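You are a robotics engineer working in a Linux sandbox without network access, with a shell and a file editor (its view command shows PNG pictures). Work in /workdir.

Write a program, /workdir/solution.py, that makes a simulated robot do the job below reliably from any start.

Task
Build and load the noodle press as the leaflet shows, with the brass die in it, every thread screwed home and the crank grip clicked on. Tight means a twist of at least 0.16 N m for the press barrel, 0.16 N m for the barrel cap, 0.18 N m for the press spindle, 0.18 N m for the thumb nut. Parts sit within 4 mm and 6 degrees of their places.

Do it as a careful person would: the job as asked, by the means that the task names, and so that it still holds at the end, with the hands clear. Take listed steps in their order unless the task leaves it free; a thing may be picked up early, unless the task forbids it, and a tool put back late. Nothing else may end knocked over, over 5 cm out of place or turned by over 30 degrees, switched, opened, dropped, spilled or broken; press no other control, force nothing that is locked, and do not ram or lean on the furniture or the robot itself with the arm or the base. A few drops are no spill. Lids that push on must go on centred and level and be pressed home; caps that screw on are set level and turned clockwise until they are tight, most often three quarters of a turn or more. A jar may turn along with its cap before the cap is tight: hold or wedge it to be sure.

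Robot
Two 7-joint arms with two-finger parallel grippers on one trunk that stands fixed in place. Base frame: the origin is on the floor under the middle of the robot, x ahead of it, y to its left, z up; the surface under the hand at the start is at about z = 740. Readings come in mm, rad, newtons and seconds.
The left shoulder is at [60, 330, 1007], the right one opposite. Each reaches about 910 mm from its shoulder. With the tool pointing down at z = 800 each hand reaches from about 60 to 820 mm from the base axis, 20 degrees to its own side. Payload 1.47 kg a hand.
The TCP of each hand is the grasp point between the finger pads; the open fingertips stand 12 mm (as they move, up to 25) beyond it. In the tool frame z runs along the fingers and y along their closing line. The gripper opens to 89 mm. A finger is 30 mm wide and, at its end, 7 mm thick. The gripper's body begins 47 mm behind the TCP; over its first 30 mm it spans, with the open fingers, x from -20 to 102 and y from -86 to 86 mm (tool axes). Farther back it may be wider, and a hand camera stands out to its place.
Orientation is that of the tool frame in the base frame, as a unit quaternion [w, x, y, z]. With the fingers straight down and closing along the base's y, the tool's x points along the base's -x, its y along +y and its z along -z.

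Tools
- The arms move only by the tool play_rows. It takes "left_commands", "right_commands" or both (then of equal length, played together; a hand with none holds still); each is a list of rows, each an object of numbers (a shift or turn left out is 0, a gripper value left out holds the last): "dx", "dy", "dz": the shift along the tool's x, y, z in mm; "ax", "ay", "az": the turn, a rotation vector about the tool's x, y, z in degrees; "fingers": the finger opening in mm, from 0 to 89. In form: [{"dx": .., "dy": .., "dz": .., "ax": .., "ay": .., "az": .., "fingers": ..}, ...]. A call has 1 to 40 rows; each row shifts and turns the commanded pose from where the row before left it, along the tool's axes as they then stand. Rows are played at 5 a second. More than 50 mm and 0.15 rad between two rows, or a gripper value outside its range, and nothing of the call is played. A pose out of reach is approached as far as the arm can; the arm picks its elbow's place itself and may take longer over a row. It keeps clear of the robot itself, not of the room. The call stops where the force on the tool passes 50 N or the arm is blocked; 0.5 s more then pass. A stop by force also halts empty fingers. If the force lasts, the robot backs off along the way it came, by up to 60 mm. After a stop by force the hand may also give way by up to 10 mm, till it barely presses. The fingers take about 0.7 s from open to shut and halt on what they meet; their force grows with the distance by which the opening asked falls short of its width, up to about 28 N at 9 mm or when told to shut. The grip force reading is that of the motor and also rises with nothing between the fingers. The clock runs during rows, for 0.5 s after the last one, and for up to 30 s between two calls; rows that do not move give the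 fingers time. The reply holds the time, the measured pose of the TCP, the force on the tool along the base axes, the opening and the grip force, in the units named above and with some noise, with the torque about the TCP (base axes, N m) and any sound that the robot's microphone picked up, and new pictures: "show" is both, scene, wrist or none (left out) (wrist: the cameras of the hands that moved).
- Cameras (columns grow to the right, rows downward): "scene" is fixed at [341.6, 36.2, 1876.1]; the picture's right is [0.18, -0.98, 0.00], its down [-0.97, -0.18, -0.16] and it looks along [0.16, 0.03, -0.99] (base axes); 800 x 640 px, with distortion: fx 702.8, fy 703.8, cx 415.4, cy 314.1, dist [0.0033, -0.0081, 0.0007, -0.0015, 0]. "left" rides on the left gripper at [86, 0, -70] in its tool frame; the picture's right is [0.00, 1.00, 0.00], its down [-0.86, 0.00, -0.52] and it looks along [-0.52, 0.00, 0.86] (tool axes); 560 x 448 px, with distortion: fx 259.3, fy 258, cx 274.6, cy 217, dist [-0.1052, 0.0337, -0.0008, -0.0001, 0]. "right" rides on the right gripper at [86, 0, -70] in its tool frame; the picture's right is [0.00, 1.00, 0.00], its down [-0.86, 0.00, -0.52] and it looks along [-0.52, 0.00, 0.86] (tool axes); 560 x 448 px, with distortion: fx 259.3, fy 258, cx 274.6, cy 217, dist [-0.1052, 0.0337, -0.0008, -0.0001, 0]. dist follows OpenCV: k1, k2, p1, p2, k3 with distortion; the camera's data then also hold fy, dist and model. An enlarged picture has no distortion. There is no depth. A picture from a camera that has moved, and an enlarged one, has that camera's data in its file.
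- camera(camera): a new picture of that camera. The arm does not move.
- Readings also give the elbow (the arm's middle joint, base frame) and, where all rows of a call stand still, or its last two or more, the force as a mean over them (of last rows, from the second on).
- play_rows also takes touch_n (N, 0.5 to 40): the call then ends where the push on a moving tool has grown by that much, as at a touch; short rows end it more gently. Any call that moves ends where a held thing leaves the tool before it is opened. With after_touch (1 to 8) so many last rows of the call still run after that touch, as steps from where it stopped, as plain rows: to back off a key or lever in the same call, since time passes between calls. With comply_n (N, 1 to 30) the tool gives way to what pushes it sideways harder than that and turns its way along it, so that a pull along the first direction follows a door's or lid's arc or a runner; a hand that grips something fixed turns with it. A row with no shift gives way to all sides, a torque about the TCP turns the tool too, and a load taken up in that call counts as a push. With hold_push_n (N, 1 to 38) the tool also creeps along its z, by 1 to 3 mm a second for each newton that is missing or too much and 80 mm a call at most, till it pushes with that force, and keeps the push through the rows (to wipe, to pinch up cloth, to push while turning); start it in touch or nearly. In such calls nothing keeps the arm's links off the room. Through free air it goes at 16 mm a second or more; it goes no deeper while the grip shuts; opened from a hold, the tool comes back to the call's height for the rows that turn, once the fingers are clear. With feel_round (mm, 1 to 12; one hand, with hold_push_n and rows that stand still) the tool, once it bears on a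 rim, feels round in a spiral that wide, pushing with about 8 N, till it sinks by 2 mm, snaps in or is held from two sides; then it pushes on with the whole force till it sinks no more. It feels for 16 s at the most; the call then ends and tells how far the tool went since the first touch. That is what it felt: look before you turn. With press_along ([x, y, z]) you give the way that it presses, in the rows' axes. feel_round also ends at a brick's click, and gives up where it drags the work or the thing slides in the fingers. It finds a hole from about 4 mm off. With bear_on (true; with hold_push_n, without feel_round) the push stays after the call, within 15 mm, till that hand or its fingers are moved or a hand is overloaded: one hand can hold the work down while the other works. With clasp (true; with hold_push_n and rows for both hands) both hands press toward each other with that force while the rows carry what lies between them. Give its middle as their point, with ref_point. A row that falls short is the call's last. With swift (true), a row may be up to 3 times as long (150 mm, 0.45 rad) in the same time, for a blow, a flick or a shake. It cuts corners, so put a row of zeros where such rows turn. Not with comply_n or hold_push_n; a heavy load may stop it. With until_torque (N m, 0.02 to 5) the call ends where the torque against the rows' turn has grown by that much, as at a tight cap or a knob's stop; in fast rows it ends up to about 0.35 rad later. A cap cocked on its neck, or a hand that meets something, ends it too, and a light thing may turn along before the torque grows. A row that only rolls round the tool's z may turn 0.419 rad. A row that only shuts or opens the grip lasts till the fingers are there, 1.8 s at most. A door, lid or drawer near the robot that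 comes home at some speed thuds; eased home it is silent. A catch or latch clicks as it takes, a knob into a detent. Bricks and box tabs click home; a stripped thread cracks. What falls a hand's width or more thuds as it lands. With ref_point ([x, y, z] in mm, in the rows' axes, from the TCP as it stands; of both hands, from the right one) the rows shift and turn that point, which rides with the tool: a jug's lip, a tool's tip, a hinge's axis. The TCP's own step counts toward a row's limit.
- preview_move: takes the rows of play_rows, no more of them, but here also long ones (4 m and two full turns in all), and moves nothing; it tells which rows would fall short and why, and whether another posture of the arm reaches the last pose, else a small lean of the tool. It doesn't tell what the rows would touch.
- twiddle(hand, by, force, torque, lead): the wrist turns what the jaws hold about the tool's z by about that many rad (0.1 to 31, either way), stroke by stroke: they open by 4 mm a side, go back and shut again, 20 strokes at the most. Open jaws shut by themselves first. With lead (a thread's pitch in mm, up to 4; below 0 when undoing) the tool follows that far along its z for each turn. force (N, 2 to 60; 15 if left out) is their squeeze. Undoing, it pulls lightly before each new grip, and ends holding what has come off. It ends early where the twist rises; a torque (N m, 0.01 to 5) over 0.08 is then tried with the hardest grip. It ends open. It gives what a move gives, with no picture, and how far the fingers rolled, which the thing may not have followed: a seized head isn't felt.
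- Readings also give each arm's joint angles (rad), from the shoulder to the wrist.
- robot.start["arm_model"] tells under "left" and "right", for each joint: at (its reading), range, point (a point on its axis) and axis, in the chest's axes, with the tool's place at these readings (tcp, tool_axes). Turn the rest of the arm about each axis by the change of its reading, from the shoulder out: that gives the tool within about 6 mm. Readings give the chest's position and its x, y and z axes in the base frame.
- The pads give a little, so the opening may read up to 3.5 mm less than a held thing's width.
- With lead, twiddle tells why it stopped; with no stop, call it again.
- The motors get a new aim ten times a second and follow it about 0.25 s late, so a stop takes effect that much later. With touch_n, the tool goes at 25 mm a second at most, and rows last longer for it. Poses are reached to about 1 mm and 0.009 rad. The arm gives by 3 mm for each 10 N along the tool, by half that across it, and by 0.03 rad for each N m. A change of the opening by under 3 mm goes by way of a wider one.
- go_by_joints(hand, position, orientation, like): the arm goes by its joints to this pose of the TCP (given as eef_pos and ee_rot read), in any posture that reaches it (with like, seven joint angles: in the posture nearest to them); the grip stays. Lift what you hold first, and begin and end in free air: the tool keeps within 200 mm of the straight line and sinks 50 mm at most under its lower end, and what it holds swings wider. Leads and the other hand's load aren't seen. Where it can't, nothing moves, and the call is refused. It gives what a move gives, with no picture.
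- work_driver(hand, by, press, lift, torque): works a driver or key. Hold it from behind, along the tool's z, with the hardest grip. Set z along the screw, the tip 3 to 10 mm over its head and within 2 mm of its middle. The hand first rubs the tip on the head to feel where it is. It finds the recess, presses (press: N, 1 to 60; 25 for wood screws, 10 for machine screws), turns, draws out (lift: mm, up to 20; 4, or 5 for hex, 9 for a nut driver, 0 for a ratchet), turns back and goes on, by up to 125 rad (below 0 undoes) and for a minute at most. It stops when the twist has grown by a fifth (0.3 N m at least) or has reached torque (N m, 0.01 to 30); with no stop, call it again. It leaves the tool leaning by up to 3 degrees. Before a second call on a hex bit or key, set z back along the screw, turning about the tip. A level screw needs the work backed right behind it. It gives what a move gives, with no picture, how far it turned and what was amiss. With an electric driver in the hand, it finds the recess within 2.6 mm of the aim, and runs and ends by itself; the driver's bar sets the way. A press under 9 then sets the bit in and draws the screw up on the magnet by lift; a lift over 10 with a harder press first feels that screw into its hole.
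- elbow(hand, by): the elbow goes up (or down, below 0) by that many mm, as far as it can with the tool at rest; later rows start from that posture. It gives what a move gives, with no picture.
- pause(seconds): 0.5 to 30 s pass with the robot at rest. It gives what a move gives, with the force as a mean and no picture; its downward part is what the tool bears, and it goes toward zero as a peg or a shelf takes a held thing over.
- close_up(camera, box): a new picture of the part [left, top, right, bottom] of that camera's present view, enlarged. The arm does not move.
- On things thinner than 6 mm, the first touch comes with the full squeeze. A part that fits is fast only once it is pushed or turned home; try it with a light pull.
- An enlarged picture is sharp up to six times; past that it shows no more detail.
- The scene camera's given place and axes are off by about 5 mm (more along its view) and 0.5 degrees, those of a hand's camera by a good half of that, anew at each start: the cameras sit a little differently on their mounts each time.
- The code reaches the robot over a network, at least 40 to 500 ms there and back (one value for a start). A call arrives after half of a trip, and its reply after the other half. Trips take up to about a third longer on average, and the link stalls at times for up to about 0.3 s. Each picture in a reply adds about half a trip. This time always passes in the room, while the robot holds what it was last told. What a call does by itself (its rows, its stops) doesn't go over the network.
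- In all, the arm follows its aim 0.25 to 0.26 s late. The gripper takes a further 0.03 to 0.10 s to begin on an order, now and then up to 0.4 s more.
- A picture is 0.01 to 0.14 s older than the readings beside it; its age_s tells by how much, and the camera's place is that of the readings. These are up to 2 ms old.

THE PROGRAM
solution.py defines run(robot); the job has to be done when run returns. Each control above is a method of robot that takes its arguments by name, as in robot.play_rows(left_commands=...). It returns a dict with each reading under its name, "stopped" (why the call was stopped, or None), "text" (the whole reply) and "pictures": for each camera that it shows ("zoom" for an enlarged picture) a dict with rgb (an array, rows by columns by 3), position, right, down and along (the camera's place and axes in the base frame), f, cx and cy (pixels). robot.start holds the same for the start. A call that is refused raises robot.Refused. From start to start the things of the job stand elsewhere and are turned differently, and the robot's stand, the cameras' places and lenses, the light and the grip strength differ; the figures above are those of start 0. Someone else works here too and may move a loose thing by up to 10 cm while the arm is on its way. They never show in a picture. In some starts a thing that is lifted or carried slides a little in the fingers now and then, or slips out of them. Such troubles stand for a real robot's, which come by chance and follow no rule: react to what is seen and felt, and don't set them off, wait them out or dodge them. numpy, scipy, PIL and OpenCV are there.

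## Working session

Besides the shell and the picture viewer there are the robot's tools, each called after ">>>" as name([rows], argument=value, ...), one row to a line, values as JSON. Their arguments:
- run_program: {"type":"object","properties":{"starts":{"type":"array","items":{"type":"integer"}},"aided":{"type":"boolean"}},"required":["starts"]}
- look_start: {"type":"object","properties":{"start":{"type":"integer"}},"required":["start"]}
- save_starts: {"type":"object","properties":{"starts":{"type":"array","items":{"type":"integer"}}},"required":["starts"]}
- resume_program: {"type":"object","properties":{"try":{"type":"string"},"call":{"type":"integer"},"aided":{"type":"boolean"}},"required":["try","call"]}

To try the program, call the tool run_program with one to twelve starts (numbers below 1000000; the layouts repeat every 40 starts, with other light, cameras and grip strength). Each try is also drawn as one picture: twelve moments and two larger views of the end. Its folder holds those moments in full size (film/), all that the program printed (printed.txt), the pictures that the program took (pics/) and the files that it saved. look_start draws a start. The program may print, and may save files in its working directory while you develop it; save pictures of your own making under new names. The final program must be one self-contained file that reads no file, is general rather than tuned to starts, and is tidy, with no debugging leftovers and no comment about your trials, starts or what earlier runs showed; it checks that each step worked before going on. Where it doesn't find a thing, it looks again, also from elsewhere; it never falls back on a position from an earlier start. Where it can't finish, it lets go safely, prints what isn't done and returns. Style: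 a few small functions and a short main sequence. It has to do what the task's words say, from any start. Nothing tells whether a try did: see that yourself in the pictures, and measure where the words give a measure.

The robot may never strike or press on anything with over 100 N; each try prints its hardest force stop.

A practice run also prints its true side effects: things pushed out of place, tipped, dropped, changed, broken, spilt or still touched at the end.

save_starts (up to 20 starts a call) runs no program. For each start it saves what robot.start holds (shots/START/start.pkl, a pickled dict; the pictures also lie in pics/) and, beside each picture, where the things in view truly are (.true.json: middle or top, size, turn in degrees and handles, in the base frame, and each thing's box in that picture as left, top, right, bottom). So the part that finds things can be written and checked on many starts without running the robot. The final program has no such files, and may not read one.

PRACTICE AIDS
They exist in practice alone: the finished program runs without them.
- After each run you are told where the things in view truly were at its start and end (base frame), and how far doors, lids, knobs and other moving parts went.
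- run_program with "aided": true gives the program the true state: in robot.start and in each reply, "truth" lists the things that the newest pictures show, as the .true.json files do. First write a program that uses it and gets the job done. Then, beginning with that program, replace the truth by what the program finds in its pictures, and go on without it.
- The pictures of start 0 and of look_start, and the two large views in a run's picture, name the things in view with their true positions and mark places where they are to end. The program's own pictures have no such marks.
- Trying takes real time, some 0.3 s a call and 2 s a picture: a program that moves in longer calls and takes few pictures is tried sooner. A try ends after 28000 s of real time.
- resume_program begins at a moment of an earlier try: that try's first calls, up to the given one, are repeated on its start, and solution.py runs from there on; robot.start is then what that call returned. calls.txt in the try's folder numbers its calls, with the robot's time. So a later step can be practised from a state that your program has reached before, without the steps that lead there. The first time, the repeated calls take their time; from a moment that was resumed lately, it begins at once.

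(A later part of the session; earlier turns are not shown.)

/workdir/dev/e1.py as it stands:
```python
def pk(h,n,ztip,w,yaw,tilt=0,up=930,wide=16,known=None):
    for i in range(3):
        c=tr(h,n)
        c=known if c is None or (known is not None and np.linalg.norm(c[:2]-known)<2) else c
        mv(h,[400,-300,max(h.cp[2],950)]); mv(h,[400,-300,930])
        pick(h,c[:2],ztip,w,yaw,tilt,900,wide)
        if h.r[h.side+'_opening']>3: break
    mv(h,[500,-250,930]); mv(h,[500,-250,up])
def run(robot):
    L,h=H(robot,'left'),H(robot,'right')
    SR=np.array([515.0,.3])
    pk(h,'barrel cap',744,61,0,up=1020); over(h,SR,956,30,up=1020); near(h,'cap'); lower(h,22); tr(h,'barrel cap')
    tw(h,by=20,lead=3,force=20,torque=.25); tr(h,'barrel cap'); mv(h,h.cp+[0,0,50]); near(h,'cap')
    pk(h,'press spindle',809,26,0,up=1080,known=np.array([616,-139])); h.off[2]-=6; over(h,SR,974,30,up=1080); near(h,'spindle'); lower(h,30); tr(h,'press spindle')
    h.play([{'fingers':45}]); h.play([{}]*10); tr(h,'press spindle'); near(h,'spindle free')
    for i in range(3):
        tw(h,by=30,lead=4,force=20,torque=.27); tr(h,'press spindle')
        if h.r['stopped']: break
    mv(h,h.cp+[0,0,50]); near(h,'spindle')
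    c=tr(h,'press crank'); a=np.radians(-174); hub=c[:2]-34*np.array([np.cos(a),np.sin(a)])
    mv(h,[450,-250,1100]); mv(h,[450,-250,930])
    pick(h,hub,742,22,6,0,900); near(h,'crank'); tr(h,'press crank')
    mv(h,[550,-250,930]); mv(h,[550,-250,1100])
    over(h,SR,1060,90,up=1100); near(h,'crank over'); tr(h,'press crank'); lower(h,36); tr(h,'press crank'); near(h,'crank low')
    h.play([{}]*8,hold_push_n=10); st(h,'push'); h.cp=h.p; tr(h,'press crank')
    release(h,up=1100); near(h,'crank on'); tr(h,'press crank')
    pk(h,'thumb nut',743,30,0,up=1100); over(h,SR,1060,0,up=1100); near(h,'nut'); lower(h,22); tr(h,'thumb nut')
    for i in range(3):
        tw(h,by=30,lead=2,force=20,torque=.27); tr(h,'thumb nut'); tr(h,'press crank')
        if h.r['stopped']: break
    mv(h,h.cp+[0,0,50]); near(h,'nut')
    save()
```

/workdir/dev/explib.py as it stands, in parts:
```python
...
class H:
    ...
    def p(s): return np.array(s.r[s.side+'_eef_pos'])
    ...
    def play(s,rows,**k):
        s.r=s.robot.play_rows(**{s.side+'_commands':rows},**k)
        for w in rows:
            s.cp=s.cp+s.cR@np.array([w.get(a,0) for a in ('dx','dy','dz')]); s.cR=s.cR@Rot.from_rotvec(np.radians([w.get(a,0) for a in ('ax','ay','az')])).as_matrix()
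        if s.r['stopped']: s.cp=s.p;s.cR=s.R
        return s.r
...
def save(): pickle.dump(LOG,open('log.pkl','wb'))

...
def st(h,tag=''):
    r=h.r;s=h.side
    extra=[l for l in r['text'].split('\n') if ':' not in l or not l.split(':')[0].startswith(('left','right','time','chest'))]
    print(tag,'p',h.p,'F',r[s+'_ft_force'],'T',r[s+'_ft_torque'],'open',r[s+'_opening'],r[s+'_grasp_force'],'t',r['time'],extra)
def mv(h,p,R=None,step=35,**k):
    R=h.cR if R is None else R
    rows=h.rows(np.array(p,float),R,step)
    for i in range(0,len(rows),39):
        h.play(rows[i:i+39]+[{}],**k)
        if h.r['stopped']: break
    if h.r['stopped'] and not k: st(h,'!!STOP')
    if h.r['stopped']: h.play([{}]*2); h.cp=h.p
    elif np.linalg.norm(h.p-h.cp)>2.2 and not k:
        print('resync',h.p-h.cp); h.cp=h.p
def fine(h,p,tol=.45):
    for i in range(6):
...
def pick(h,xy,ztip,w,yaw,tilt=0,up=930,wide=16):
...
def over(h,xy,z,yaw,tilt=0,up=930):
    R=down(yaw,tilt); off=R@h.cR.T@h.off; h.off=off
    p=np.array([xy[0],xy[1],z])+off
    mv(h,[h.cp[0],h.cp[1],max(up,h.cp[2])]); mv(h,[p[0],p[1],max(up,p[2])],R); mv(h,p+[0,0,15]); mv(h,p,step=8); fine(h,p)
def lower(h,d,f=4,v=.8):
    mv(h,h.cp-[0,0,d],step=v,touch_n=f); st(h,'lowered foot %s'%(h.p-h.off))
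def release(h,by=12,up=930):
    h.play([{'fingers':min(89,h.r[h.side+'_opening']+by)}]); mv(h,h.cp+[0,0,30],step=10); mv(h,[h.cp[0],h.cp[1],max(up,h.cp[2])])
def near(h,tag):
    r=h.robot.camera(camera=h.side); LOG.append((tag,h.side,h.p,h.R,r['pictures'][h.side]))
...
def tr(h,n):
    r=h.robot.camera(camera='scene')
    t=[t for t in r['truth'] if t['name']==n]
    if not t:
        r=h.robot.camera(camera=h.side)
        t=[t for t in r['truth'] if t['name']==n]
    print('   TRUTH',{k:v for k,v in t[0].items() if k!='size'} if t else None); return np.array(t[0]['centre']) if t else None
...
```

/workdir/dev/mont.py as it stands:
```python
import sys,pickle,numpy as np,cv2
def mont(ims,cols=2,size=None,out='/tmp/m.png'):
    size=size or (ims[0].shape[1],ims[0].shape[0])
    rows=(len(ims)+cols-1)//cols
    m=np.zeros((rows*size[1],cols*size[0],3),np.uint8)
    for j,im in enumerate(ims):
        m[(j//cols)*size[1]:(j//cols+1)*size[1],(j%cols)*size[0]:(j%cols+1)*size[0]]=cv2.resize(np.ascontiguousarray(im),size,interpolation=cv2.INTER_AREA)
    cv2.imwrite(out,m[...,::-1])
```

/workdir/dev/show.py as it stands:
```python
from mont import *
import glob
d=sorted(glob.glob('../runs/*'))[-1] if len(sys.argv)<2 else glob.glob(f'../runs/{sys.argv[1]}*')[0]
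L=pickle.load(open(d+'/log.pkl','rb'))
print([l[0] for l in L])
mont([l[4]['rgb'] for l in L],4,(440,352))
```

```bash
cd /workdir/dev; cut -c1-260 ../runs/012_start7/printed.txt | sed -n 8,60p; python show.py
```

```text
   TRUTH {'name': 'barrel cap', 'centre': [515.0, 0.0, 957.0], 'yaw': -53.0, 'tilt': 0, 'foot_top_z': [943.0, 971.0]}
twiddle {'by': 20, 'lead': 3, 'force': 20, 'torque': 0.25} p [514.7  -0.7 965.5] F [0.6, 0.2, 0.3] T [0.0, 0.0, -0.02] open 76.6 0.0 t 488.4 ['fingers rolled: 12.2', 'strokes: 7', 'stopped: the twist at the wrist rose to the torque asked for']
   TRUTH {'name': 'barrel cap', 'centre': [515.0, 0.0, 952.0], 'yaw': -50.0, 'tilt': 0, 'foot_top_z': [938.0, 966.0]}
   TRUTH {'name': 'press spindle', 'centre': [616.0, -139.0, 799.0], 'yaw': -81.0, 'tilt': 0, 'foot_top_z': [746.0, 853.0]}
resync [-1.   2.  -0.6]
resync [ 1.4  -1.7   0.78]
grasp p [ 615.9 -138.9  834.9] F [0.0, 0.0, 0.7] T [-0.02, -0.04, -0.02] open 25.6 27.9 t 505.0 []
lifted p [ 615.9 -138.7  900.1] F [0.8, 0.1, -1.3] T [0.0, 0.01, -0.01] open 25.6 27.5 t 508.7 []
lowered foot [515.04   0.06 960.1 ] p [ 514.9    0.1 1049. ] F [-1.9, -1.5, -0.3] T [0.01, 0.02, -0.03] open 25.6 27.9 t 529.1 []
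   TRUTH {'name': 'press spindle', 'centre': [515.0, 0.0, 1013.0], 'yaw': -51.0, 'tilt': 0, 'foot_top_z': [960.0, 1067.0]}
   TRUTH {'name': 'press spindle', 'centre': [515.0, 0.0, 1013.0], 'yaw': -51.0, 'tilt': 0, 'foot_top_z': [960.0, 1067.0]}
twiddle {'by': 30, 'lead': 4, 'force': 20, 'torque': 0.27} p [ 514.7   -0.1 1038.4] F [0.4, 0.1, -0.1] T [-0.01, 0.02, 0.0] open 38.4 0.0 t 594.4 ['fingers rolled: 17.977', 'strokes: 7']
   TRUTH {'name': 'press spindle', 'centre': [515.0, 0.0, 1002.0], 'yaw': 2.0, 'tilt': 0, 'foot_top_z': [948.0, 1055.0]}
twiddle {'by': 30, 'lead': 4, 'force': 20, 'torque': 0.27} p [ 514.8   -0.1 1037.9] F [0.3, -0.1, -0.5] T [0.02, 0.0, -0.03] open 38.4 0.2 t 616.5 ['fingers rolled: 0.733', 'strokes: 2', 'stopped: the twist at the wrist rose to the torque asked for']
   TRUTH {'name': 'press spindle', 'centre': [515.0, 0.0, 1001.0], 'yaw': -55.0, 'tilt': 0, 'foot_top_z': [948.0, 1055.0]}
   TRUTH {'name': 'press crank', 'centre': [743.0, -190.0, 759.0], 'yaw': -174.0, 'tilt': 0, 'foot_top_z': [740.0, 779.0]}
resync [-23.41  -4.65   3.9 ]
resync [-11.71  -0.05  47.18]
resync [-5.41 -0.25 25.28]
grasp p [ 775.  -186.1  790.7] F [0.6, -0.4, -0.2] T [-0.01, -0.05, -0.05] open 0.1 22.6 t 637.5 []
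resync [-12.1   -1.24  -8.6 ]
resync [ -5.11   1.15 -52.5 ]
lifted p [ 771.7 -185.6  847.5] F [-0.6, 0.3, 0.1] T [-0.01, 0.02, -0.02] open 0.1 22.7 t 640.8 []
   TRUTH {'name': 'press crank', 'centre': [743.0, -190.0, 759.0], 'yaw': -174.0, 'tilt': 0, 'foot_top_z': [740.0, 779.0]}
resync [  3.4 -21.4  -9.7]
resync [-9.5 -4.4 -0.6]
resync [-20.77  -2.23  -0.5 ]
resync [-1.47  2.07  2.1 ]
   TRUTH {'name': 'press crank', 'centre': [743.0, -190.0, 759.0], 'yaw': -174.0, 'tilt': 0, 'foot_top_z': [740.0, 779.0]}
lowered foot [ 515.63    1.07 1028.5 ] p [ 515.1   -0.7 1079.2] F [-0.4, -0.6, 3.3] T [-0.01, -0.01, 0.0] open 0.1 22.6 t 668.3 []
   TRUTH {'name': 'press crank', 'centre': [743.0, -190.0, 759.0], 'yaw': -174.0, 'tilt': 0, 'foot_top_z': [740.0, 779.0]}
push p [ 514.9   -0.5 1079.2] F [0.4, -1.8, 10.8] T [-0.05, -0.01, 0.02] open 0.1 23.0 t 670.8 []
   TRUTH {'name': 'press crank', 'centre': [743.0, -190.0, 759.0], 'yaw': -174.0, 'tilt': 0, 'foot_top_z': [740.0, 779.0]}
resync [-1.5  0.  -5.4]
   TRUTH {'name': 'press crank', 'centre': [743.0, -190.0, 759.0], 'yaw': -174.0, 'tilt': 0, 'foot_top_z': [740.0, 779.0]}
   TRUTH {'name': 'thumb nut', 'centre': [643.0, -19.0, 747.0], 'yaw': -117.0, 'tilt': 0, 'foot_top_z': [740.0, 755.0]}
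resync [29.3 -7.2 -7.3]
resync [ 4.9 -2.  -1.6]
resync [-24.2  19.2  14. ]
resync [ 7.9   3.   -1.14]
grasp p [642.4 -19.  767.9] F [0.5, 0.1, 0.7] T [0.03, -0.02, -0.03] open 29.3 27.8 t 696.6 []
resync [-4.9 -0.1 -0.3]
lifted p [638.  -19.  899.5] F [-0.4, 0.2, -0.6] T [0.03, -0.01, -0.01] open 29.3 27.5 t 700.7 []
resync [ 16.3 -12.1  -9.3]
resync [-6.  -3.6  1.9]
resync [-22.4  -0.1   3.1]
resync [1.5 1.9 0.2]
lowered foot [ 516.     0.6 1054. ] p [ 515.4    0.6 1081.9] F [0.6, -0.5, 0.4] T [0.0, 0.0, 0.01] open 28.0 28.4 t 716.8 []
   TRUTH {'name': 'thumb nut', 'centre': [517.0, 1.0, 1062.0], 'yaw': -106.0, 'tilt': 1, 'foot_top_z': [1055.0, 1070.0]}
twiddle {'by': 30, 'lead': 2, 'force': 20, 'torque': 0.27} p [ 514.    -0.1 1078.8] F [-0.5, -1.1, -0.4] T [0.0, 0.01, 0.01] open 42.3 0.0 t 776.8 ['fingers rolled: 17.453', 'strokes: 7']
   TRUTH {'name': 'thumb nut', 'centre': [515.0, 0.0, 1053.0], 'yaw': -28.0, 'tilt': 0, 'foot_top_z': [1046.0, 1061.0]}
   TRUTH {'name': 'press crank', 'centre': [743.0, -190.0, 759.0], 'yaw': -174.0, 'tilt': 0, 'foot_top_z': [740.0, 779.0]}
twiddle {'by': 30, 'lead': 2, 'force': 20, 'torque': 0.27} p [ 514.1   -0.7 1075.1] F [-0.6, -0.5, -0.3] T [0.0, -0.02, 0.02] open 42.3 0.0 t 836.3 ['fingers rolled: 15.882', 'strokes: 6']
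['cap', 'cap', 'spindle', 'spindle free', 'spindle', 'crank', 'crank over', 'crank low', 'crank on', 'nut', 'nut']
```

View /tmp/m.png

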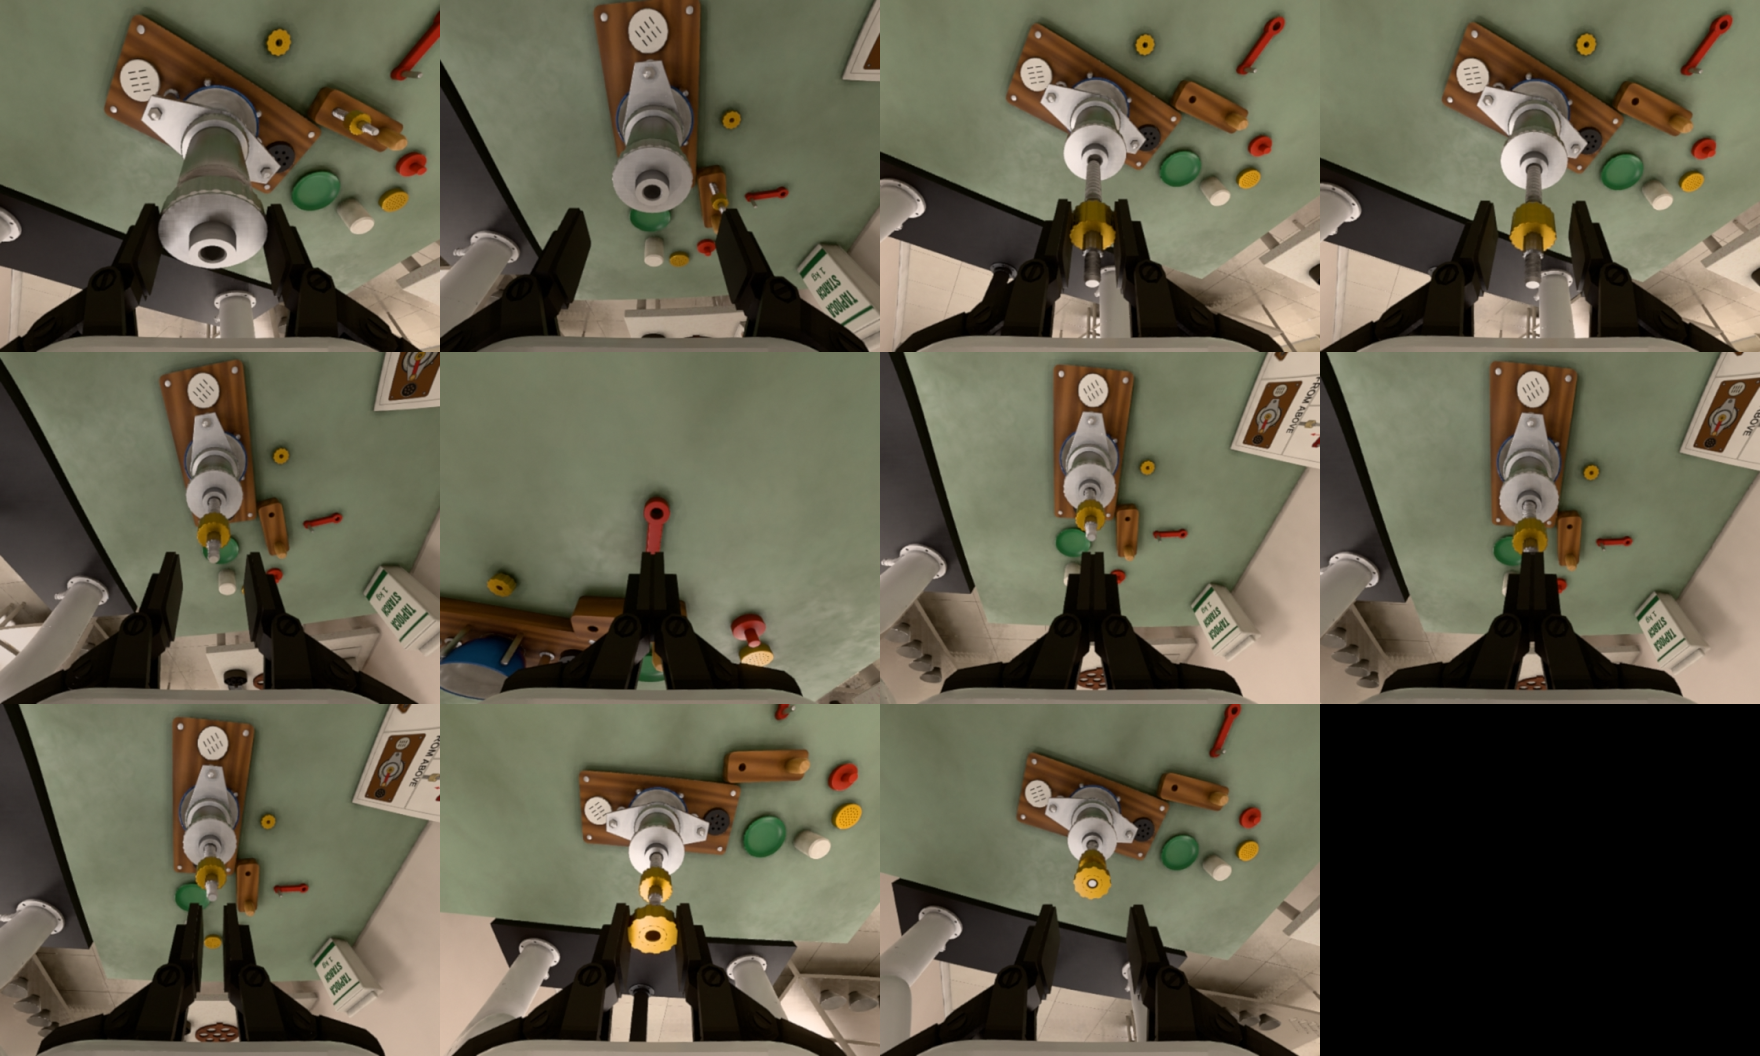

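```bash
cd /workdir/dev
python - <<'E'
s=open('e1.py').read()
s=s.replace("pick(h,hub,742,22,6,0,900)","pick(h,hub,742,22,6,20,900)").replace("over(h,SR,1060,90,up=1100)","over(h,SR,1060,90,20,up=1100)").replace("lead=2,","lead=1.5,")
s=s.replace("""    save()
""","""    mv(h,[h.cp[0],h.cp[1],1130])
    r=h.robot.camera(camera=h.side); t=[t for t in r['truth'] if t['name']=='press crank'][0]; print(t)
    a=np.radians(t['yaw']); pin=SR+70*np.array([np.cos(a),np.sin(a)])
    pk(h,'crank grip',790,23,0,up=1130); h.off[2]-=30; over(h,pin,1072,0,up=1130); near(h,'grip'); lower(h,40); tr(h,'crank grip')
    for f in (5,10,15,20,30):
        h.play([{}]*6,hold_push_n=f); st(h,'push %d'%f); tr(h,'crank grip')
        if 'click' in h.r['text']: break
    h.play([{}]*2); h.cp=h.p
    mv(h,h.cp+[0,0,8],step=1,touch_n=3); st(h,'pull'); tr(h,'crank grip')
    release(h,up=1130); near(h,'grip on'); tr(h,'crank grip')
    save()
""")
open('e1.py','w').write(s)
s=open('explib.py').read()
s=s.replace("""        print('resync',h.p-h.cp); h.cp=h.p
""","""        e=h.p-h.cp; h.play([{}]*3); print('lag',e,h.p-h.cp)
        if np.linalg.norm(h.p-h.cp)<6: h.cp=h.p
""")
open('explib.py','w').write(s)
E
cat explib.py e1.py > ../solution.py
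```

```text
(no output)
```

>>> resume_program(try="010_start7", call=254, aided=true)

```text
start 7: the program ran to its end; ended at 944 s after 212 calls; force stops 0; side effects: none; picture: runs/013_start7/film.png
truly, at the start (base frame, mm): catch bowl middle [602.0, 195.0, 763.0], turned 3.0 degrees; fine die middle [783.0, -75.0, 747.0], turned -128.0 degrees; slotted die middle [744.0, 265.0, 747.0], turned 37.0 degrees; coarse die middle [698.0, 56.0, 747.0], turned 171.0 degrees; rice dough middle [492.0, -326.0, 769.0], turned -157.0 degrees; press piston middle [624.0, -348.0, 755.0], turned 65.0 degrees; press crank middle [743.0, -190.0, 759.0], turned -174.0 degrees; press barrel middle [497.0, 322.0, 792.0], turned -131.0 degrees; barrel cap middle [745.0, -282.0, 754.0], turned -83.0 degrees; press spindle middle [616.0, -139.0, 799.0], turned -81.0 degrees; thumb nut middle [643.0, -19.0, 747.0], turned -117.0 degrees; crank grip middle [629.0, -223.0, 791.0], turned -81.0 degrees
truly, at the end (base frame, mm): catch bowl middle [517.0, 0.0, 783.0], turned 9.0 degrees; fine die middle [554.0, -394.0, 747.0], turned -145.0 degrees; slotted die middle [515.0, 114.0, 762.0], turned 126.0 degrees; coarse die middle [514.0, -115.0, 762.0], turned 106.0 degrees; rice dough middle [492.0, -326.0, 769.0], turned -157.0 degrees; press piston middle [624.0, -348.0, 755.0], turned 65.0 degrees; press crank middle [508.0, -33.0, 1047.0], turned -102.0 degrees; press barrel middle [515.0, 0.0, 898.0], turned 19.0 degrees; barrel cap middle [515.0, 0.0, 952.0], turned -60.0 degrees; press spindle middle [515.0, 0.0, 1001.0], turned -56.0 degrees; thumb nut middle [515.0, 0.0, 1048.0], turned -145.0 degrees; crank grip middle [500.0, -68.0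, 1061.0], turned -82.0 degrees; spindle rack middle [623.0, -184.0, 761.0], turned -81.0 degrees; dough saucer middle [490.0, -230.0, 747.0], turned -90.0 degrees
.0], 'yaw': -102.0, 'tilt': 0, 'foot_top_z': [1028.0, 1067.0]}
lag [-1.2  1.5  1.4] [-1.3  1.4  1.2]
lag [ 1.1 -2.7  0. ] [ 1.1 -2.8 -0.1]
{'name': 'press crank', 'centre': [508.0, -33.0, 1047.0], 'size': [90.0, 22.0, 39.0], 'yaw': -102.0, 'tilt': 0, 'foot_top_z': [1028.0, 1067.0]}
   TRUTH {'name': 'crank grip', 'centre': [629.0, -223.0, 791.0], 'yaw': -81.0, 'tilt': 0, 'foot_top_z': [770.0, 812.0]}
lag [0.5 2.  1.2] [0.6 2.  1.5]
lag [ 0.4 -1.6 -2.3] [ 0.1 -2.  -2.3]
lag [1.1 2.  0.1] [1.1 2.  0.2]
grasp p [ 628.9 -223.4  815.1] F [-0.5, 0.5, -0.8] T [0.02, -0.01, -0.01] open 22.2 27.8 t 901.4 []
lag [-1.6 -1.6  1.2] [-1.7 -1.5  0.9]
lifted p [ 627.3 -224.5  900.9] F [0.7, 0.2, -0.3] T [0.04, 0.0, -0.03] open 22.2 28.2 t 906.3 []
lag [ 1.55  0.57 -2.2 ] [ 1.65  0.17 -2.2 ]
lowered foot [ 499.9  -67.6 1040.4] p [ 499.8  -68.  1085.5] F [2.2, -1.3, -2.4] T [-0.03, 0.01, 0.01] open 22.2 28.2 t 927.6 []
   TRUTH {'name': 'crank grip', 'centre': [500.0, -68.0, 1062.0], 'yaw': -82.0, 'tilt': 0, 'foot_top_z': [1040.0, 1083.0]}
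push 5 p [ 499.6  -68.2 1085.4] F [1.6, -2.9, 5.1] T [-0.12, 0.01, 0.03] open 22.2 27.3 t 929.5 []
   TRUTH {'name': 'crank grip', 'centre': [500.0, -68.0, 1061.0], 'yaw': -82.0, 'tilt': 0, 'foot_top_z': [1040.0, 1082.0]}
push 10 p [ 499.6  -68.3 1085.3] F [0.9, -5.4, 10.3] T [-0.14, 0.06, 0.05] open 22.2 28.2 t 931.5 []
   TRUTH {'name': 'crank grip', 'centre': [500.0, -68.0, 1061.0], 'yaw': -82.0, 'tilt': 0, 'foot_top_z': [1040.0, 1082.0]}
push 15 p [ 499.6  -68.5 1085. ] F [1.0, -5.0, 14.9] T [-0.11, 0.0, 0.08] open 22.2 28.0 t 933.4 []
   TRUTH {'name': 'crank grip', 'centre': [500.0, -68.0, 1061.0], 'yaw': -82.0, 'tilt': 0, 'foot_top_z': [1040.0, 1082.0]}
push 20 p [ 499.6  -68.5 1081.2] F [0.1, -6.2, 17.5] T [-0.12, -0.03, 0.06] open 22.2 27.8 t 935.3 []
   TRUTH {'name': 'crank grip', 'centre': [500.0, -68.0, 1061.0], 'yaw': -82.0, 'tilt': 0, 'foot_top_z': [1040.0, 1082.0]}
push 30 p [ 499.6  -68.3 1066.6] F [-0.4, -7.2, 21.2] T [-0.13, -0.01, 0.05] open 21.9 28.4 t 937.2 []
   TRUTH {'name': 'crank grip', 'centre': [500.0, -69.0, 1061.0], 'yaw': -82.0, 'tilt': 0, 'foot_top_z': [1040.0, 1082.0]}
pull p [ 499.5  -67.8 1067. ] F [1.6, -2.6, 0.3] T [0.08, -0.11, 0.0] open 21.9 28.0 t 940.2 []
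   TRUTH {'name': 'crank grip', 'centre': [500.0, -68.0, 1061.0], 'yaw': -82.0, 'tilt': 0, 'foot_top_z': [1040.0, 1083.0]}
   TRUTH {'name': 'crank grip', 'centre': [500.0, -68.0, 1061.0], 'yaw': -82.0, 'tilt': 0, 'foot_top_z': [1040.0, 1082.0]}
```

```bash
cd /workdir/dev; grep -v '^lag' ../runs/013_start7/printed.txt | cut -c1-300 | sed -n 13,48p; python show.py
```

```text
   TRUTH {'name': 'press spindle', 'centre': [515.0, 0.0, 1013.0], 'yaw': -51.0, 'tilt': 0, 'foot_top_z': [960.0, 1067.0]}
twiddle {'by': 30, 'lead': 4, 'force': 20, 'torque': 0.27} p [ 515.     0.3 1037.3] F [-0.3, -0.2, 0.2] T [-0.03, -0.03, -0.01] open 38.3 0.0 t 599.0 ['fingers rolled: 17.977', 'strokes: 7']
   TRUTH {'name': 'press spindle', 'centre': [515.0, 0.0, 1002.0], 'yaw': 2.0, 'tilt': 0, 'foot_top_z': [948.0, 1055.0]}
twiddle {'by': 30, 'lead': 4, 'force': 20, 'torque': 0.27} p [ 514.8    0.2 1036.6] F [0.0, 0.4, 0.0] T [-0.01, 0.02, -0.01] open 38.3 0.1 t 620.9 ['fingers rolled: 0.716', 'strokes: 2', 'stopped: the twist at the wrist rose to the torque asked for']
   TRUTH {'name': 'press spindle', 'centre': [515.0, 0.0, 1001.0], 'yaw': -55.0, 'tilt': 0, 'foot_top_z': [948.0, 1055.0]}
   TRUTH {'name': 'press crank', 'centre': [743.0, -190.0, 759.0], 'yaw': -174.0, 'tilt': 0, 'foot_top_z': [740.0, 779.0]}
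grasp p [ 774.3 -186.9  771.6] F [0.1, -0.6, 0.7] T [0.03, 0.01, 0.03] open 22.0 27.8 t 639.0 []
lifted p [ 772.2 -186.4  899.6] F [0.7, 0.8, -0.9] T [-0.01, 0.0, -0.02] open 22.0 27.6 t 643.1 []
   TRUTH {'name': 'press crank', 'centre': [741.0, -189.0, 888.0], 'yaw': -175.0, 'tilt': 0, 'foot_top_z': [868.0, 907.0]}
   TRUTH {'name': 'press crank', 'centre': [515.0, -34.0, 1079.0], 'yaw': -90.0, 'tilt': 0, 'foot_top_z': [1060.0, 1099.0]}
lowered foot [ 515.11    0.45 1027.7 ] p [ 515.3   -2.1 1059.3] F [-0.2, -0.4, -0.1] T [0.0, 0.01, 0.0] open 22.0 27.7 t 665.6 []
   TRUTH {'name': 'press crank', 'centre': [515.0, -34.0, 1047.0], 'yaw': -90.0, 'tilt': 0, 'foot_top_z': [1028.0, 1067.0]}
push p [ 515.3   -1.8 1059.1] F [-2.1, -5.1, 7.7] T [-0.11, 0.13, -0.02] open 22.0 27.7 t 668.0 []
   TRUTH {'name': 'press crank', 'centre': [515.0, -33.0, 1047.0], 'yaw': -90.0, 'tilt': 0, 'foot_top_z': [1028.0, 1067.0]}
   TRUTH {'name': 'press crank', 'centre': [515.0, -36.0, 1044.0], 'yaw': -90.0, 'tilt': 9, 'foot_top_z': [1018.0, 1070.0]}
   TRUTH {'name': 'thumb nut', 'centre': [643.0, -19.0, 747.0], 'yaw': -117.0, 'tilt': 0, 'foot_top_z': [740.0, 755.0]}
grasp p [642.6 -19.3 765.3] F [-1.7, -0.5, 4.5] T [-0.03, 0.04, -0.01] open 27.7 28.4 t 701.7 []
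lifted p [643.7 -20.3 899. ] F [-0.5, -0.1, -0.5] T [0.0, -0.01, 0.02] open 27.7 28.4 t 705.9 []
lowered foot [ 514.6    0.6 1049. ] p [ 514.2    0.3 1074.3] F [-3.1, -2.9, 0.2] T [-0.06, 0.0, -0.01] open 27.7 27.8 t 723.8 []
   TRUTH {'name': 'thumb nut', 'centre': [515.0, 0.0, 1055.0], 'yaw': -113.0, 'tilt': 0, 'foot_top_z': [1048.0, 1063.0]}
twiddle {'by': 30, 'lead': 1.5, 'force': 20, 'torque': 0.27} p [ 515.    -0.1 1071.9] F [-0.1, 0.3, -0.1] T [-0.02, 0.01, -0.05] open 42.2 0.1 t 784.6 ['fingers rolled: 17.453', 'strokes: 7']
   TRUTH {'name': 'thumb nut', 'centre': [515.0, 0.0, 1052.0], 'yaw': -33.0, 'tilt': 0, 'foot_top_z': [1044.0, 1059.0]}
   TRUTH {'name': 'press crank', 'centre': [510.0, -36.0, 1043.0], 'yaw': -98.0, 'tilt': 11, 'foot_top_z': [1016.0, 1071.0]}
twiddle {'by': 30, 'lead': 1.5, 'force': 20, 'torque': 0.27} p [ 515.2    0.4 1069.7] F [0.7, 0.8, 0.1] T [0.02, -0.01, 0.01] open 42.2 0.1 t 843.7 ['fingers rolled: 15.708', 'strokes: 6']
   TRUTH {'name': 'thumb nut', 'centre': [515.0, 0.0, 1049.0], 'yaw': 147.0, 'tilt': 0, 'foot_top_z': [1041.0, 1056.0]}
   TRUTH {'name': 'press crank', 'centre': [509.0, -34.0, 1046.0], 'yaw': -101.0, 'tilt': 3, 'foot_top_z': [1025.0, 1068.0]}
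twiddle {'by': 30, 'lead': 1.5, 'force': 20, 'torque': 0.27} p [ 515.6    0.1 1069.5] F [-0.2, 0.1, 0.4] T [0.0, 0.01, -0.01] open 42.2 0.0 t 879.0 ['fingers rolled: 5.323', 'strokes: 4', 'stopped: the twist at the wrist rose to the torque asked for']
   TRUTH {'name': 'thumb nut', 'centre': [515.0, 0.0, 1048.0], 'yaw': -145.0, 'tilt': 0, 'foot_top_z': [1040.0, 1055.0]}
   TRUTH {'name': 'press crank', 'centre': [508.0, -33.0, 1047.0], 'yaw': -102.0, 'tilt': 0, 'foot_top_z': [1028.0, 1067.0]}
{'name': 'press crank', 'centre': [508.0, -33.0, 1047.0], 'size': [90.0, 22.0, 39.0], 'yaw': -102.0, 'tilt': 0, 'foot_top_z': [1028.0, 1067.0]}
   TRUTH {'name': 'crank grip', 'centre': [629.0, -223.0, 791.0], 'yaw': -81.0, 'tilt': 0, 'foot_top_z': [770.0, 812.0]}
grasp p [ 628.9 -223.4  815.1] F [-0.5, 0.5, -0.8] T [0.02, -0.01, -0.01] open 22.2 27.8 t 901.4 []
lifted p [ 627.3 -224.5  900.9] F [0.7, 0.2, -0.3] T [0.04, 0.0, -0.03] open 22.2 28.2 t 906.3 []
lowered foot [ 499.9  -67.6 1040.4] p [ 499.8  -68.  1085.5] F [2.2, -1.3, -2.4] T [-0.03, 0.01, 0.01] open 22.2 28.2 t 927.6 []
   TRUTH {'name': 'crank grip', 'centre': [500.0, -68.0, 1062.0], 'yaw': -82.0, 'tilt': 0, 'foot_top_z': [1040.0, 1083.0]}
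push 5 p [ 499.6  -68.2 1085.4] F [1.6, -2.9, 5.1] T [-0.12, 0.01, 0.03] open 22.2 27.3 t 929.5 []
['cap', 'cap', 'spindle', 'spindle free', 'spindle', 'crank', 'crank over', 'crank low', 'crank on', 'nut', 'nut', 'grip', 'grip on']
```

View /tmp/m.png

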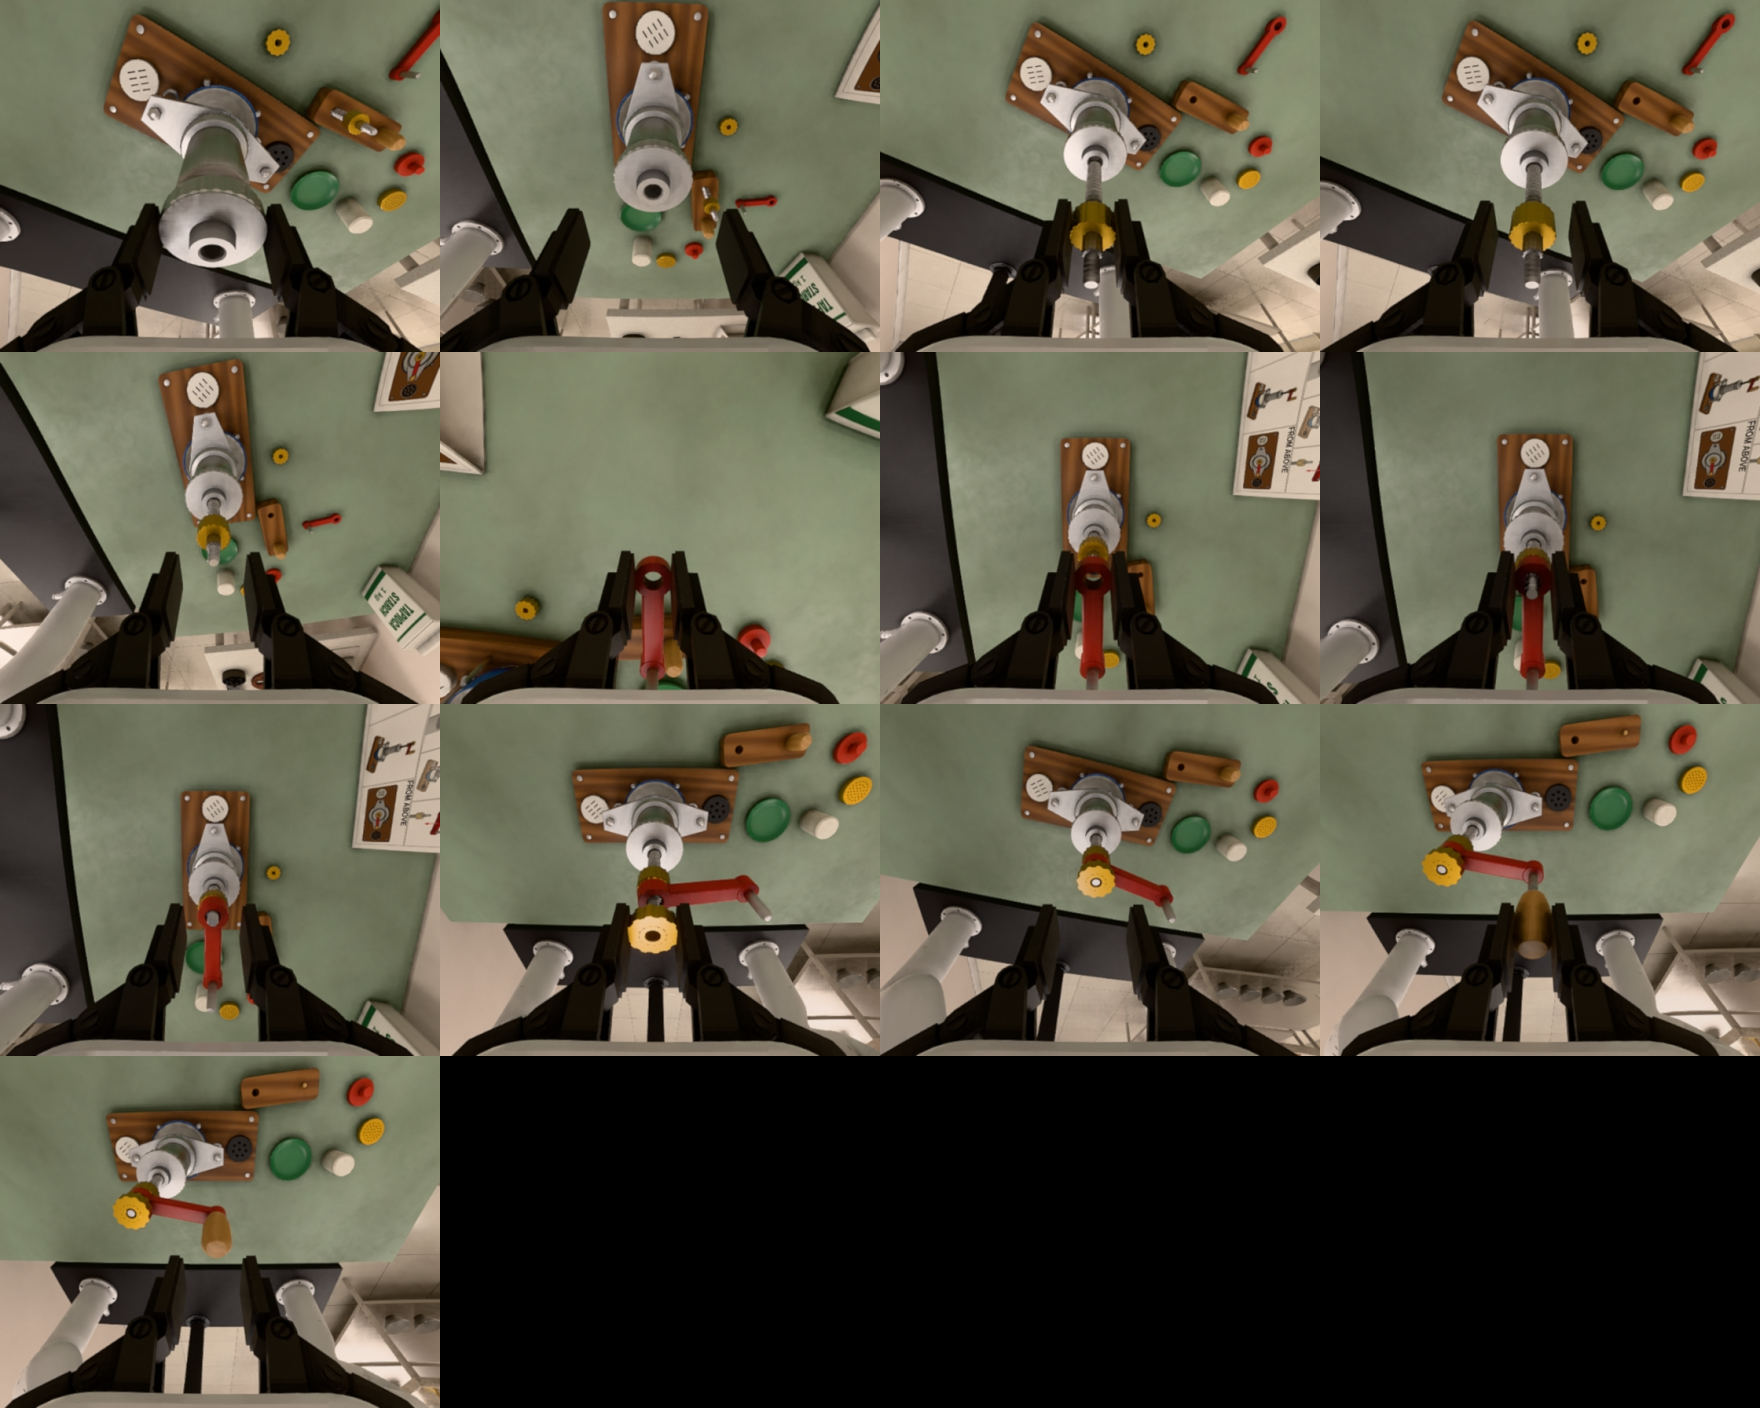

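```bash
cd /workdir/dev
python - <<'E'
import pickle,json,numpy as np,glob
np.set_printoptions(precision=2,suppress=True,linewidth=200)
for s in range(20):
    d=pickle.load(open(f'../shots/{s}/start.pkl','rb')); p=d['pictures']['scene']
    t=json.load(open(glob.glob(f'../shots/{s}/pics/*scene.true.json')[0]))
    if s==0: print(d.keys(),p.keys(), t if isinstance(t,dict) and 0 else type(t)); print(d['arm_model'])
    T=t if isinstance(t,list) else t.get('things',t)
    print(s,np.array(p['position']),np.array(p['along']),round(p['f']),p['rgb'].shape,d['left_joint angles'][6],d['right_joint angles'][6],d['left_eef_pos'],d['right_eef_pos'],d['chest position'],len(T))
print(T)
E
```

```text
dict_keys(['stopped', 'text', 'time', 'left_eef_pos', 'left_ee_rot', 'left_ft_force', 'left_ft_torque', 'left_opening', 'left_grasp_force', 'left_joint angles', 'left_elbow', 'right_eef_pos', 'right_ee_rot', 'right_ft_force', 'right_ft_torque', 'right_opening', 'right_grasp_force', 'right_joint angles', 'right_elbow', 'chest position', 'chest axes', 'pictures', 'arm_model']) dict_keys(['position', 'right', 'down', 'along', 'f', 'cx', 'cy', 'fy', 'dist', 'model', 'age_s', 'rgb']) <class 'dict'>
{'left': {'at': [1.11073, -0.59446, -0.42691, 2.03959, -0.23475, 1.65161, -2.41065], 'range': [[-3.05433, 3.05433], [-2.02458, 2.05949], [-3.05433, 3.05433], [-0.05236, 3.15905], [-3.05433, 3.05433], [-1.65806, 3.10669], [-3.05433, 3.05433]], 'point': [[60.0, 330.0, 0.0], [60.0, 330.0, 0.0], [-12.9, 477.0, 242.7], [24.2, 451.2, 269.5], [285.8, 240.7, 372.2], [285.8, 240.7, 372.2], [342.4, 190.0, 275.2]], 'axis': [[0.0, 0.0, -1.0], [0.8961, 0.4439, 0.0], [0.2486, -0.5019, -0.8284], [0.6634, 0.7115, -0.2319], [-0.742, 0.6656, -0.0806], [0.6677, 0.7444, 0.0], [0.0001, -0.0001, 1.0]], 'slides': [False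, False, False, False, False, False, False], 'tcp': [342.4, 190.0, 125.4], 'tool_axes': [[-1.0, 0.0002, 0.0001], [0.0002, 1.0, 0.0001], [-0.0001, 0.0001, -1.0]]}, 'right': {'at': [1.0383, -0.20001, -0.51644, 1.9977, -0.1014, 1.31964, -2.58571], 'range': [[-3.05433, 3.05433], [-2.02458, 2.05949], [-3.05433, 3.05433], [-0.05236, 3.15905], [-3.05433, 3.05433], [-1.65806, 3.10669], [-3.05433, 3.05433]], 'point': [[60.0, -330.0, 0.0], [60.0, -330.0, 0.0], [30.4, -380.1, 287.2], [75.5, -354.8, 296.2], [377.7, -176.3, 285.8], [377.7, -176.3, 285.8], [442.3, -136.2, 188.8]], 'axis': [[0.0, 0.0, 1.0], [-0.8615, 0.5077, 0.0], [-0.1009, -0.1711, 0.9801], [-0.5035, 0.8584, 0.0981], [0.8229, 0.511, -0.2486], [-0.5276, 0.8495, 0.0], [0.0, 0.0, -1.0]], 'slides': [False, False, False, False, False, False, False], 'tcp': [442.3, -136.2, 39.0], 'tool_axes': [[-1.0, 0.0001, 0.0], [0.0001, 1.0, 0.0], [0.0, 0.0, -1.0]]}}
0 [ 341.6   36.2 1876.1] [ 0.16  0.03 -0.99] 703 (640, 800, 3) -2.41 -2.587 [342.5, 189.8, 1132.3] [442.2, -136.1, 1045.9] [-0.0, 0.1, 1006.9] 14
1 [ 293.5 -249.6 1862.8] [ 0.18  0.25 -0.95] 620 (640, 800, 3) -2.414 -2.477 [355.0, 165.6, 1126.4] [441.6, -138.8, 1038.7] [0.1, 0.1, 1006.9] 14
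2 [ 338.4  -78.8 1941.9] [ 0.24  0.15 -0.96] 624 (640, 800, 3) -2.676 -2.423 [430.7, 169.4, 1073.3] [352.3, -170.7, 1105.1] [0.1, 0.1, 1007.0] 13
3 [ 223.6 -280.2 1880.3] [ 0.28  0.22 -0.93] 676 (640, 800, 3) -2.477 -2.412 [359.2, 156.1, 1101.0] [396.9, -237.7, 1037.2] [0.1, -0.1, 1007.0] 14
4 [ 306.5  371.3 1892.5] [ 0.15 -0.26 -0.95] 611 (640, 800, 3) -2.428 -2.429 [348.9, 177.6, 1112.1] [431.8, -167.2, 1052.6] [-0.1, 0.1, 1007.1] 14
5 [ 283.5 -280.2 1820. ] [ 0.21  0.29 -0.93] 596 (640, 800, 3) -2.665 -2.403 [462.0, 243.4, 1046.0] [353.8, -167.8, 1125.2] [-0.0, 0.2, 1007.0] 13
6 [ 225.1 -298.1 1915. ] [ 0.32  0.19 -0.93] 711 (640, 800, 3) -2.314 -2.429 [318.4, 37.3, 1136.4] [380.2, -263.5, 1096.7] [-0.1, -0.0, 1007.0] 14
7 [ 238.7 -284.6 1930.7] [ 0.32  0.27 -0.91] 803 (640, 800, 3) -2.463 2.375 [436.0, 155.5, 1041.8] [346.1, -610.0, 1085.1] [0.1, 0.1, 1007.0] 12
8 [  90.4 -373.5 2213.4] [ 0.31  0.26 -0.91] 881 (640, 800, 3) -2.428 -2.442 [361.9, 149.6, 1134.3] [369.9, -129.1, 1125.7] [0.1, -0.1, 1006.9] 13
9 [ 347.5   60.3 1881.2] [ 0.2   0.04 -0.98] 742 (640, 800, 3) -2.334 -2.681 [361.5, 289.3, 1114.5] [474.1, -123.0, 1055.8] [0.0, -0.0, 1007.1] 14
10 [ -58.4 -678.  2071.5] [ 0.37  0.45 -0.82] 881 (640, 800, 3) -2.681 -2.428 [428.2, 175.6, 1049.9] [404.6, -224.3, 1078.2] [-0.1, 0.2, 1007.1] 14
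11 [  96.5  458.7 2219.7] [ 0.3  -0.26 -0.92] 877 (640, 800, 3) -2.623 -2.548 [400.3, 232.1, 1051.6] [458.7, -61.3, 1042.4] [-0.1, 0.0, 1007.1] 14
12 [ 463.9 -297.3 1797. ] [ 0.16  0.33 -0.93] 630 (640, 800, 3) -2.599 -2.471 [425.8, 181.1, 1073.6] [378.9, -98.7, 1134.9] [0.1, 0.2, 1007.0] 13
13 [ 104.3 -102.9 2254.4] [ 0.24 -0.   -0.97] 881 (640, 800, 3) -2.41 -2.438 [349.0, 177.5, 1126.5] [369.8, -128.9, 1099.6] [0.0, 0.0, 1007.0] 14
14 [ 323.1  191.2 1926.6] [ 0.22 -0.09 -0.97] 513 (640, 800, 3) -2.639 -2.506 [411.6, 211.3, 1038.8] [435.9, -155.7, 1057.7] [0.1, 0.0, 1006.9] 14
15 [ 293.5 -145.8 1872.5] [ 0.28  0.1  -0.95] 731 (640, 800, 3) -2.426 -2.428 [366.3, 138.4, 1105.2] [424.3, -185.3, 1064.3] [-0.1, -0.2, 1006.9] 14
16 [ 249.1 -189.1 1844.3] [ 0.31  0.19 -0.93] 758 (640, 800, 3) -2.716 -2.421 [412.0, 210.5, 1030.1] [418.5, -197.2, 1029.8] [0.1, -0.0, 1007.0] 14
17 [ 335.2  -18.7 1967. ] [ 0.22  0.07 -0.97] 847 (640, 800, 3) -2.34 2.457 [382.6, 260.4, 1128.3] [379.8, -570.7, 1127.2] [0.1, 0.0, 1007.0] 12
18 [ 365.3 -170.8 1972.8] [ 0.25  0.14 -0.96] 738 (640, 800, 3) -2.457 -2.426 [379.0, 99.0, 1096.5] [363.3, -145.6, 1116.5] [0.0, 0.1, 1007.0] 13
19 [ 344.9 -719.9 1705.8] [ 0.21  0.54 -0.81] 622 (640, 800, 3) -2.468 -2.33 [375.9, 109.7, 1128.8] [421.1, -253.1, 1057.5] [-0.0, 0.0, 1007.1] 14
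[{'name': 'catch bowl', 'centre': [426.0, 144.0, 763.0], 'size': [108.0, 105.0, 46.0], 'yaw': -157.0, 'tilt': 0, 'foot_top_z': [740.0, 786.0], 'box': [279, 258, 303, 268]}, {'name': 'fine die', 'centre': [707.0, 87.0, 747.0], 'size': [52.0, 52.0, 14.0], 'yaw': 105.0, 'tilt': 0, 'foot_top_z': [740.0, 754.0], 'box': [428, 226, 454, 247]}, {'name': 'slotted die', 'centre': [733.0, 237.0, 747.0], 'size': [52.0, 52.0, 14.0], 'yaw': -144.0, 'tilt': 0, 'foot_top_z': [740.0, 754.0], 'box': [414, 177, 437, 197]}, {'name': 'coarse die', 'centre': [666.0, -39.0, 747.0], 'size': [52.0, 52.0, 14.0], 'yaw': -61.0, 'tilt': 0, 'foot_top_z': [740.0, 754.0], 'box': [433, 274, 460, 299]}, {'name': 'rice dough', 'centre': [403.0, -309.0, 769.0], 'size': [45.0, 45.0, 58.0], 'yaw': 70.0, 'tilt': 0, 'foot_top_z': [740.0, 798.0], 'box': [345, 429, 375, 468]}, {'name': 'press piston', 'centre': [504.0, -526.0, 755.0], 'size': [47.0, 47.0, 31.0], 'yaw': 110.0, 'tilt': 0, 'foot_top_z': [740.0, 771.0], 'box': [456, 542, 488, 577]}, {'name': 'press crank', 'centre': [900.0, -345.0, 759.0], 'size': [90.0, 22.0, 39.0], 'yaw': -154.0, 'tilt': 0, 'foot_top_z': [740.0, 779.0], 'box': [618, 357, 652, 395]}, {'name': 'press barrel', 'centre': [637.0, 206.0, 792.0], 'size': [69.0, 69.0, 105.0], 'yaw': 179.0, 'tilt': 0, 'foot_top_z': [740.0, 845.0], 'box': [374, 164, 406, 221]}, {'name': 'barrel cap', 'centre': [841.0, -175.0, 754.0], 'size': [61.0, 61.0, 28.0], 'yaw': 158.0, 'tilt': 0, 'foot_top_z': [740.0, 768.0], 'box': [542, 297, 576, 328]}, {'name': 'press spindle', 'centre': [684.0, -183.0, 799.0], 'size': [26.0, 26.0, 107.0], 'yaw': -102.0, 'tilt': 0, 'foot_top_z': [746.0, 853.0], 'box': [481, 306, 497, 337]}, {'name': 'thumb nut', 'centre': [798.0, -502.0, 747.0], 'size': [30.0, 30.0, 15.0], 'yaw': 113.0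, 'tilt': 0, 'foot_top_z': [740.0, 755.0], 'box': [624, 464, 645, 484]}, {'name': 'crank grip', 'centre': [666.0, -266.0, 791.0], 'size': [23.0, 23.0, 42.0], 'yaw': -102.0, 'tilt': 0, 'foot_top_z': [770.0, 812.0], 'box': [491, 358, 506, 379]}, {'name': 'dough saucer', 'centre': [540.0, -330.0, 747.0], 'size': [92.0, 90.0, 14.0], 'yaw': -90.0, 'tilt': 0, 'foot_top_z': [740.0, 754.0], 'box': [416, 410, 472, 462]}, {'name': 'spindle rack', 'centre': [675.0, -227.0, 761.0], 'size': [140.0, 50.0, 42.0], 'yaw': -102.0, 'tilt': 0, 'foot_top_z': [740.0, 782.0], 'box': [470, 323, 515, 399]}]
```

```bash
cd /workdir/dev; python - <<'E'
from mont import *
ims=[pickle.load(open(f'../shots/{s}/start.pkl','rb'))['pictures']['scene']['rgb'] for s in (1,4,9,12,15,18)]
mont(ims,3,(660,528))
E
```

```text
(no output)
```

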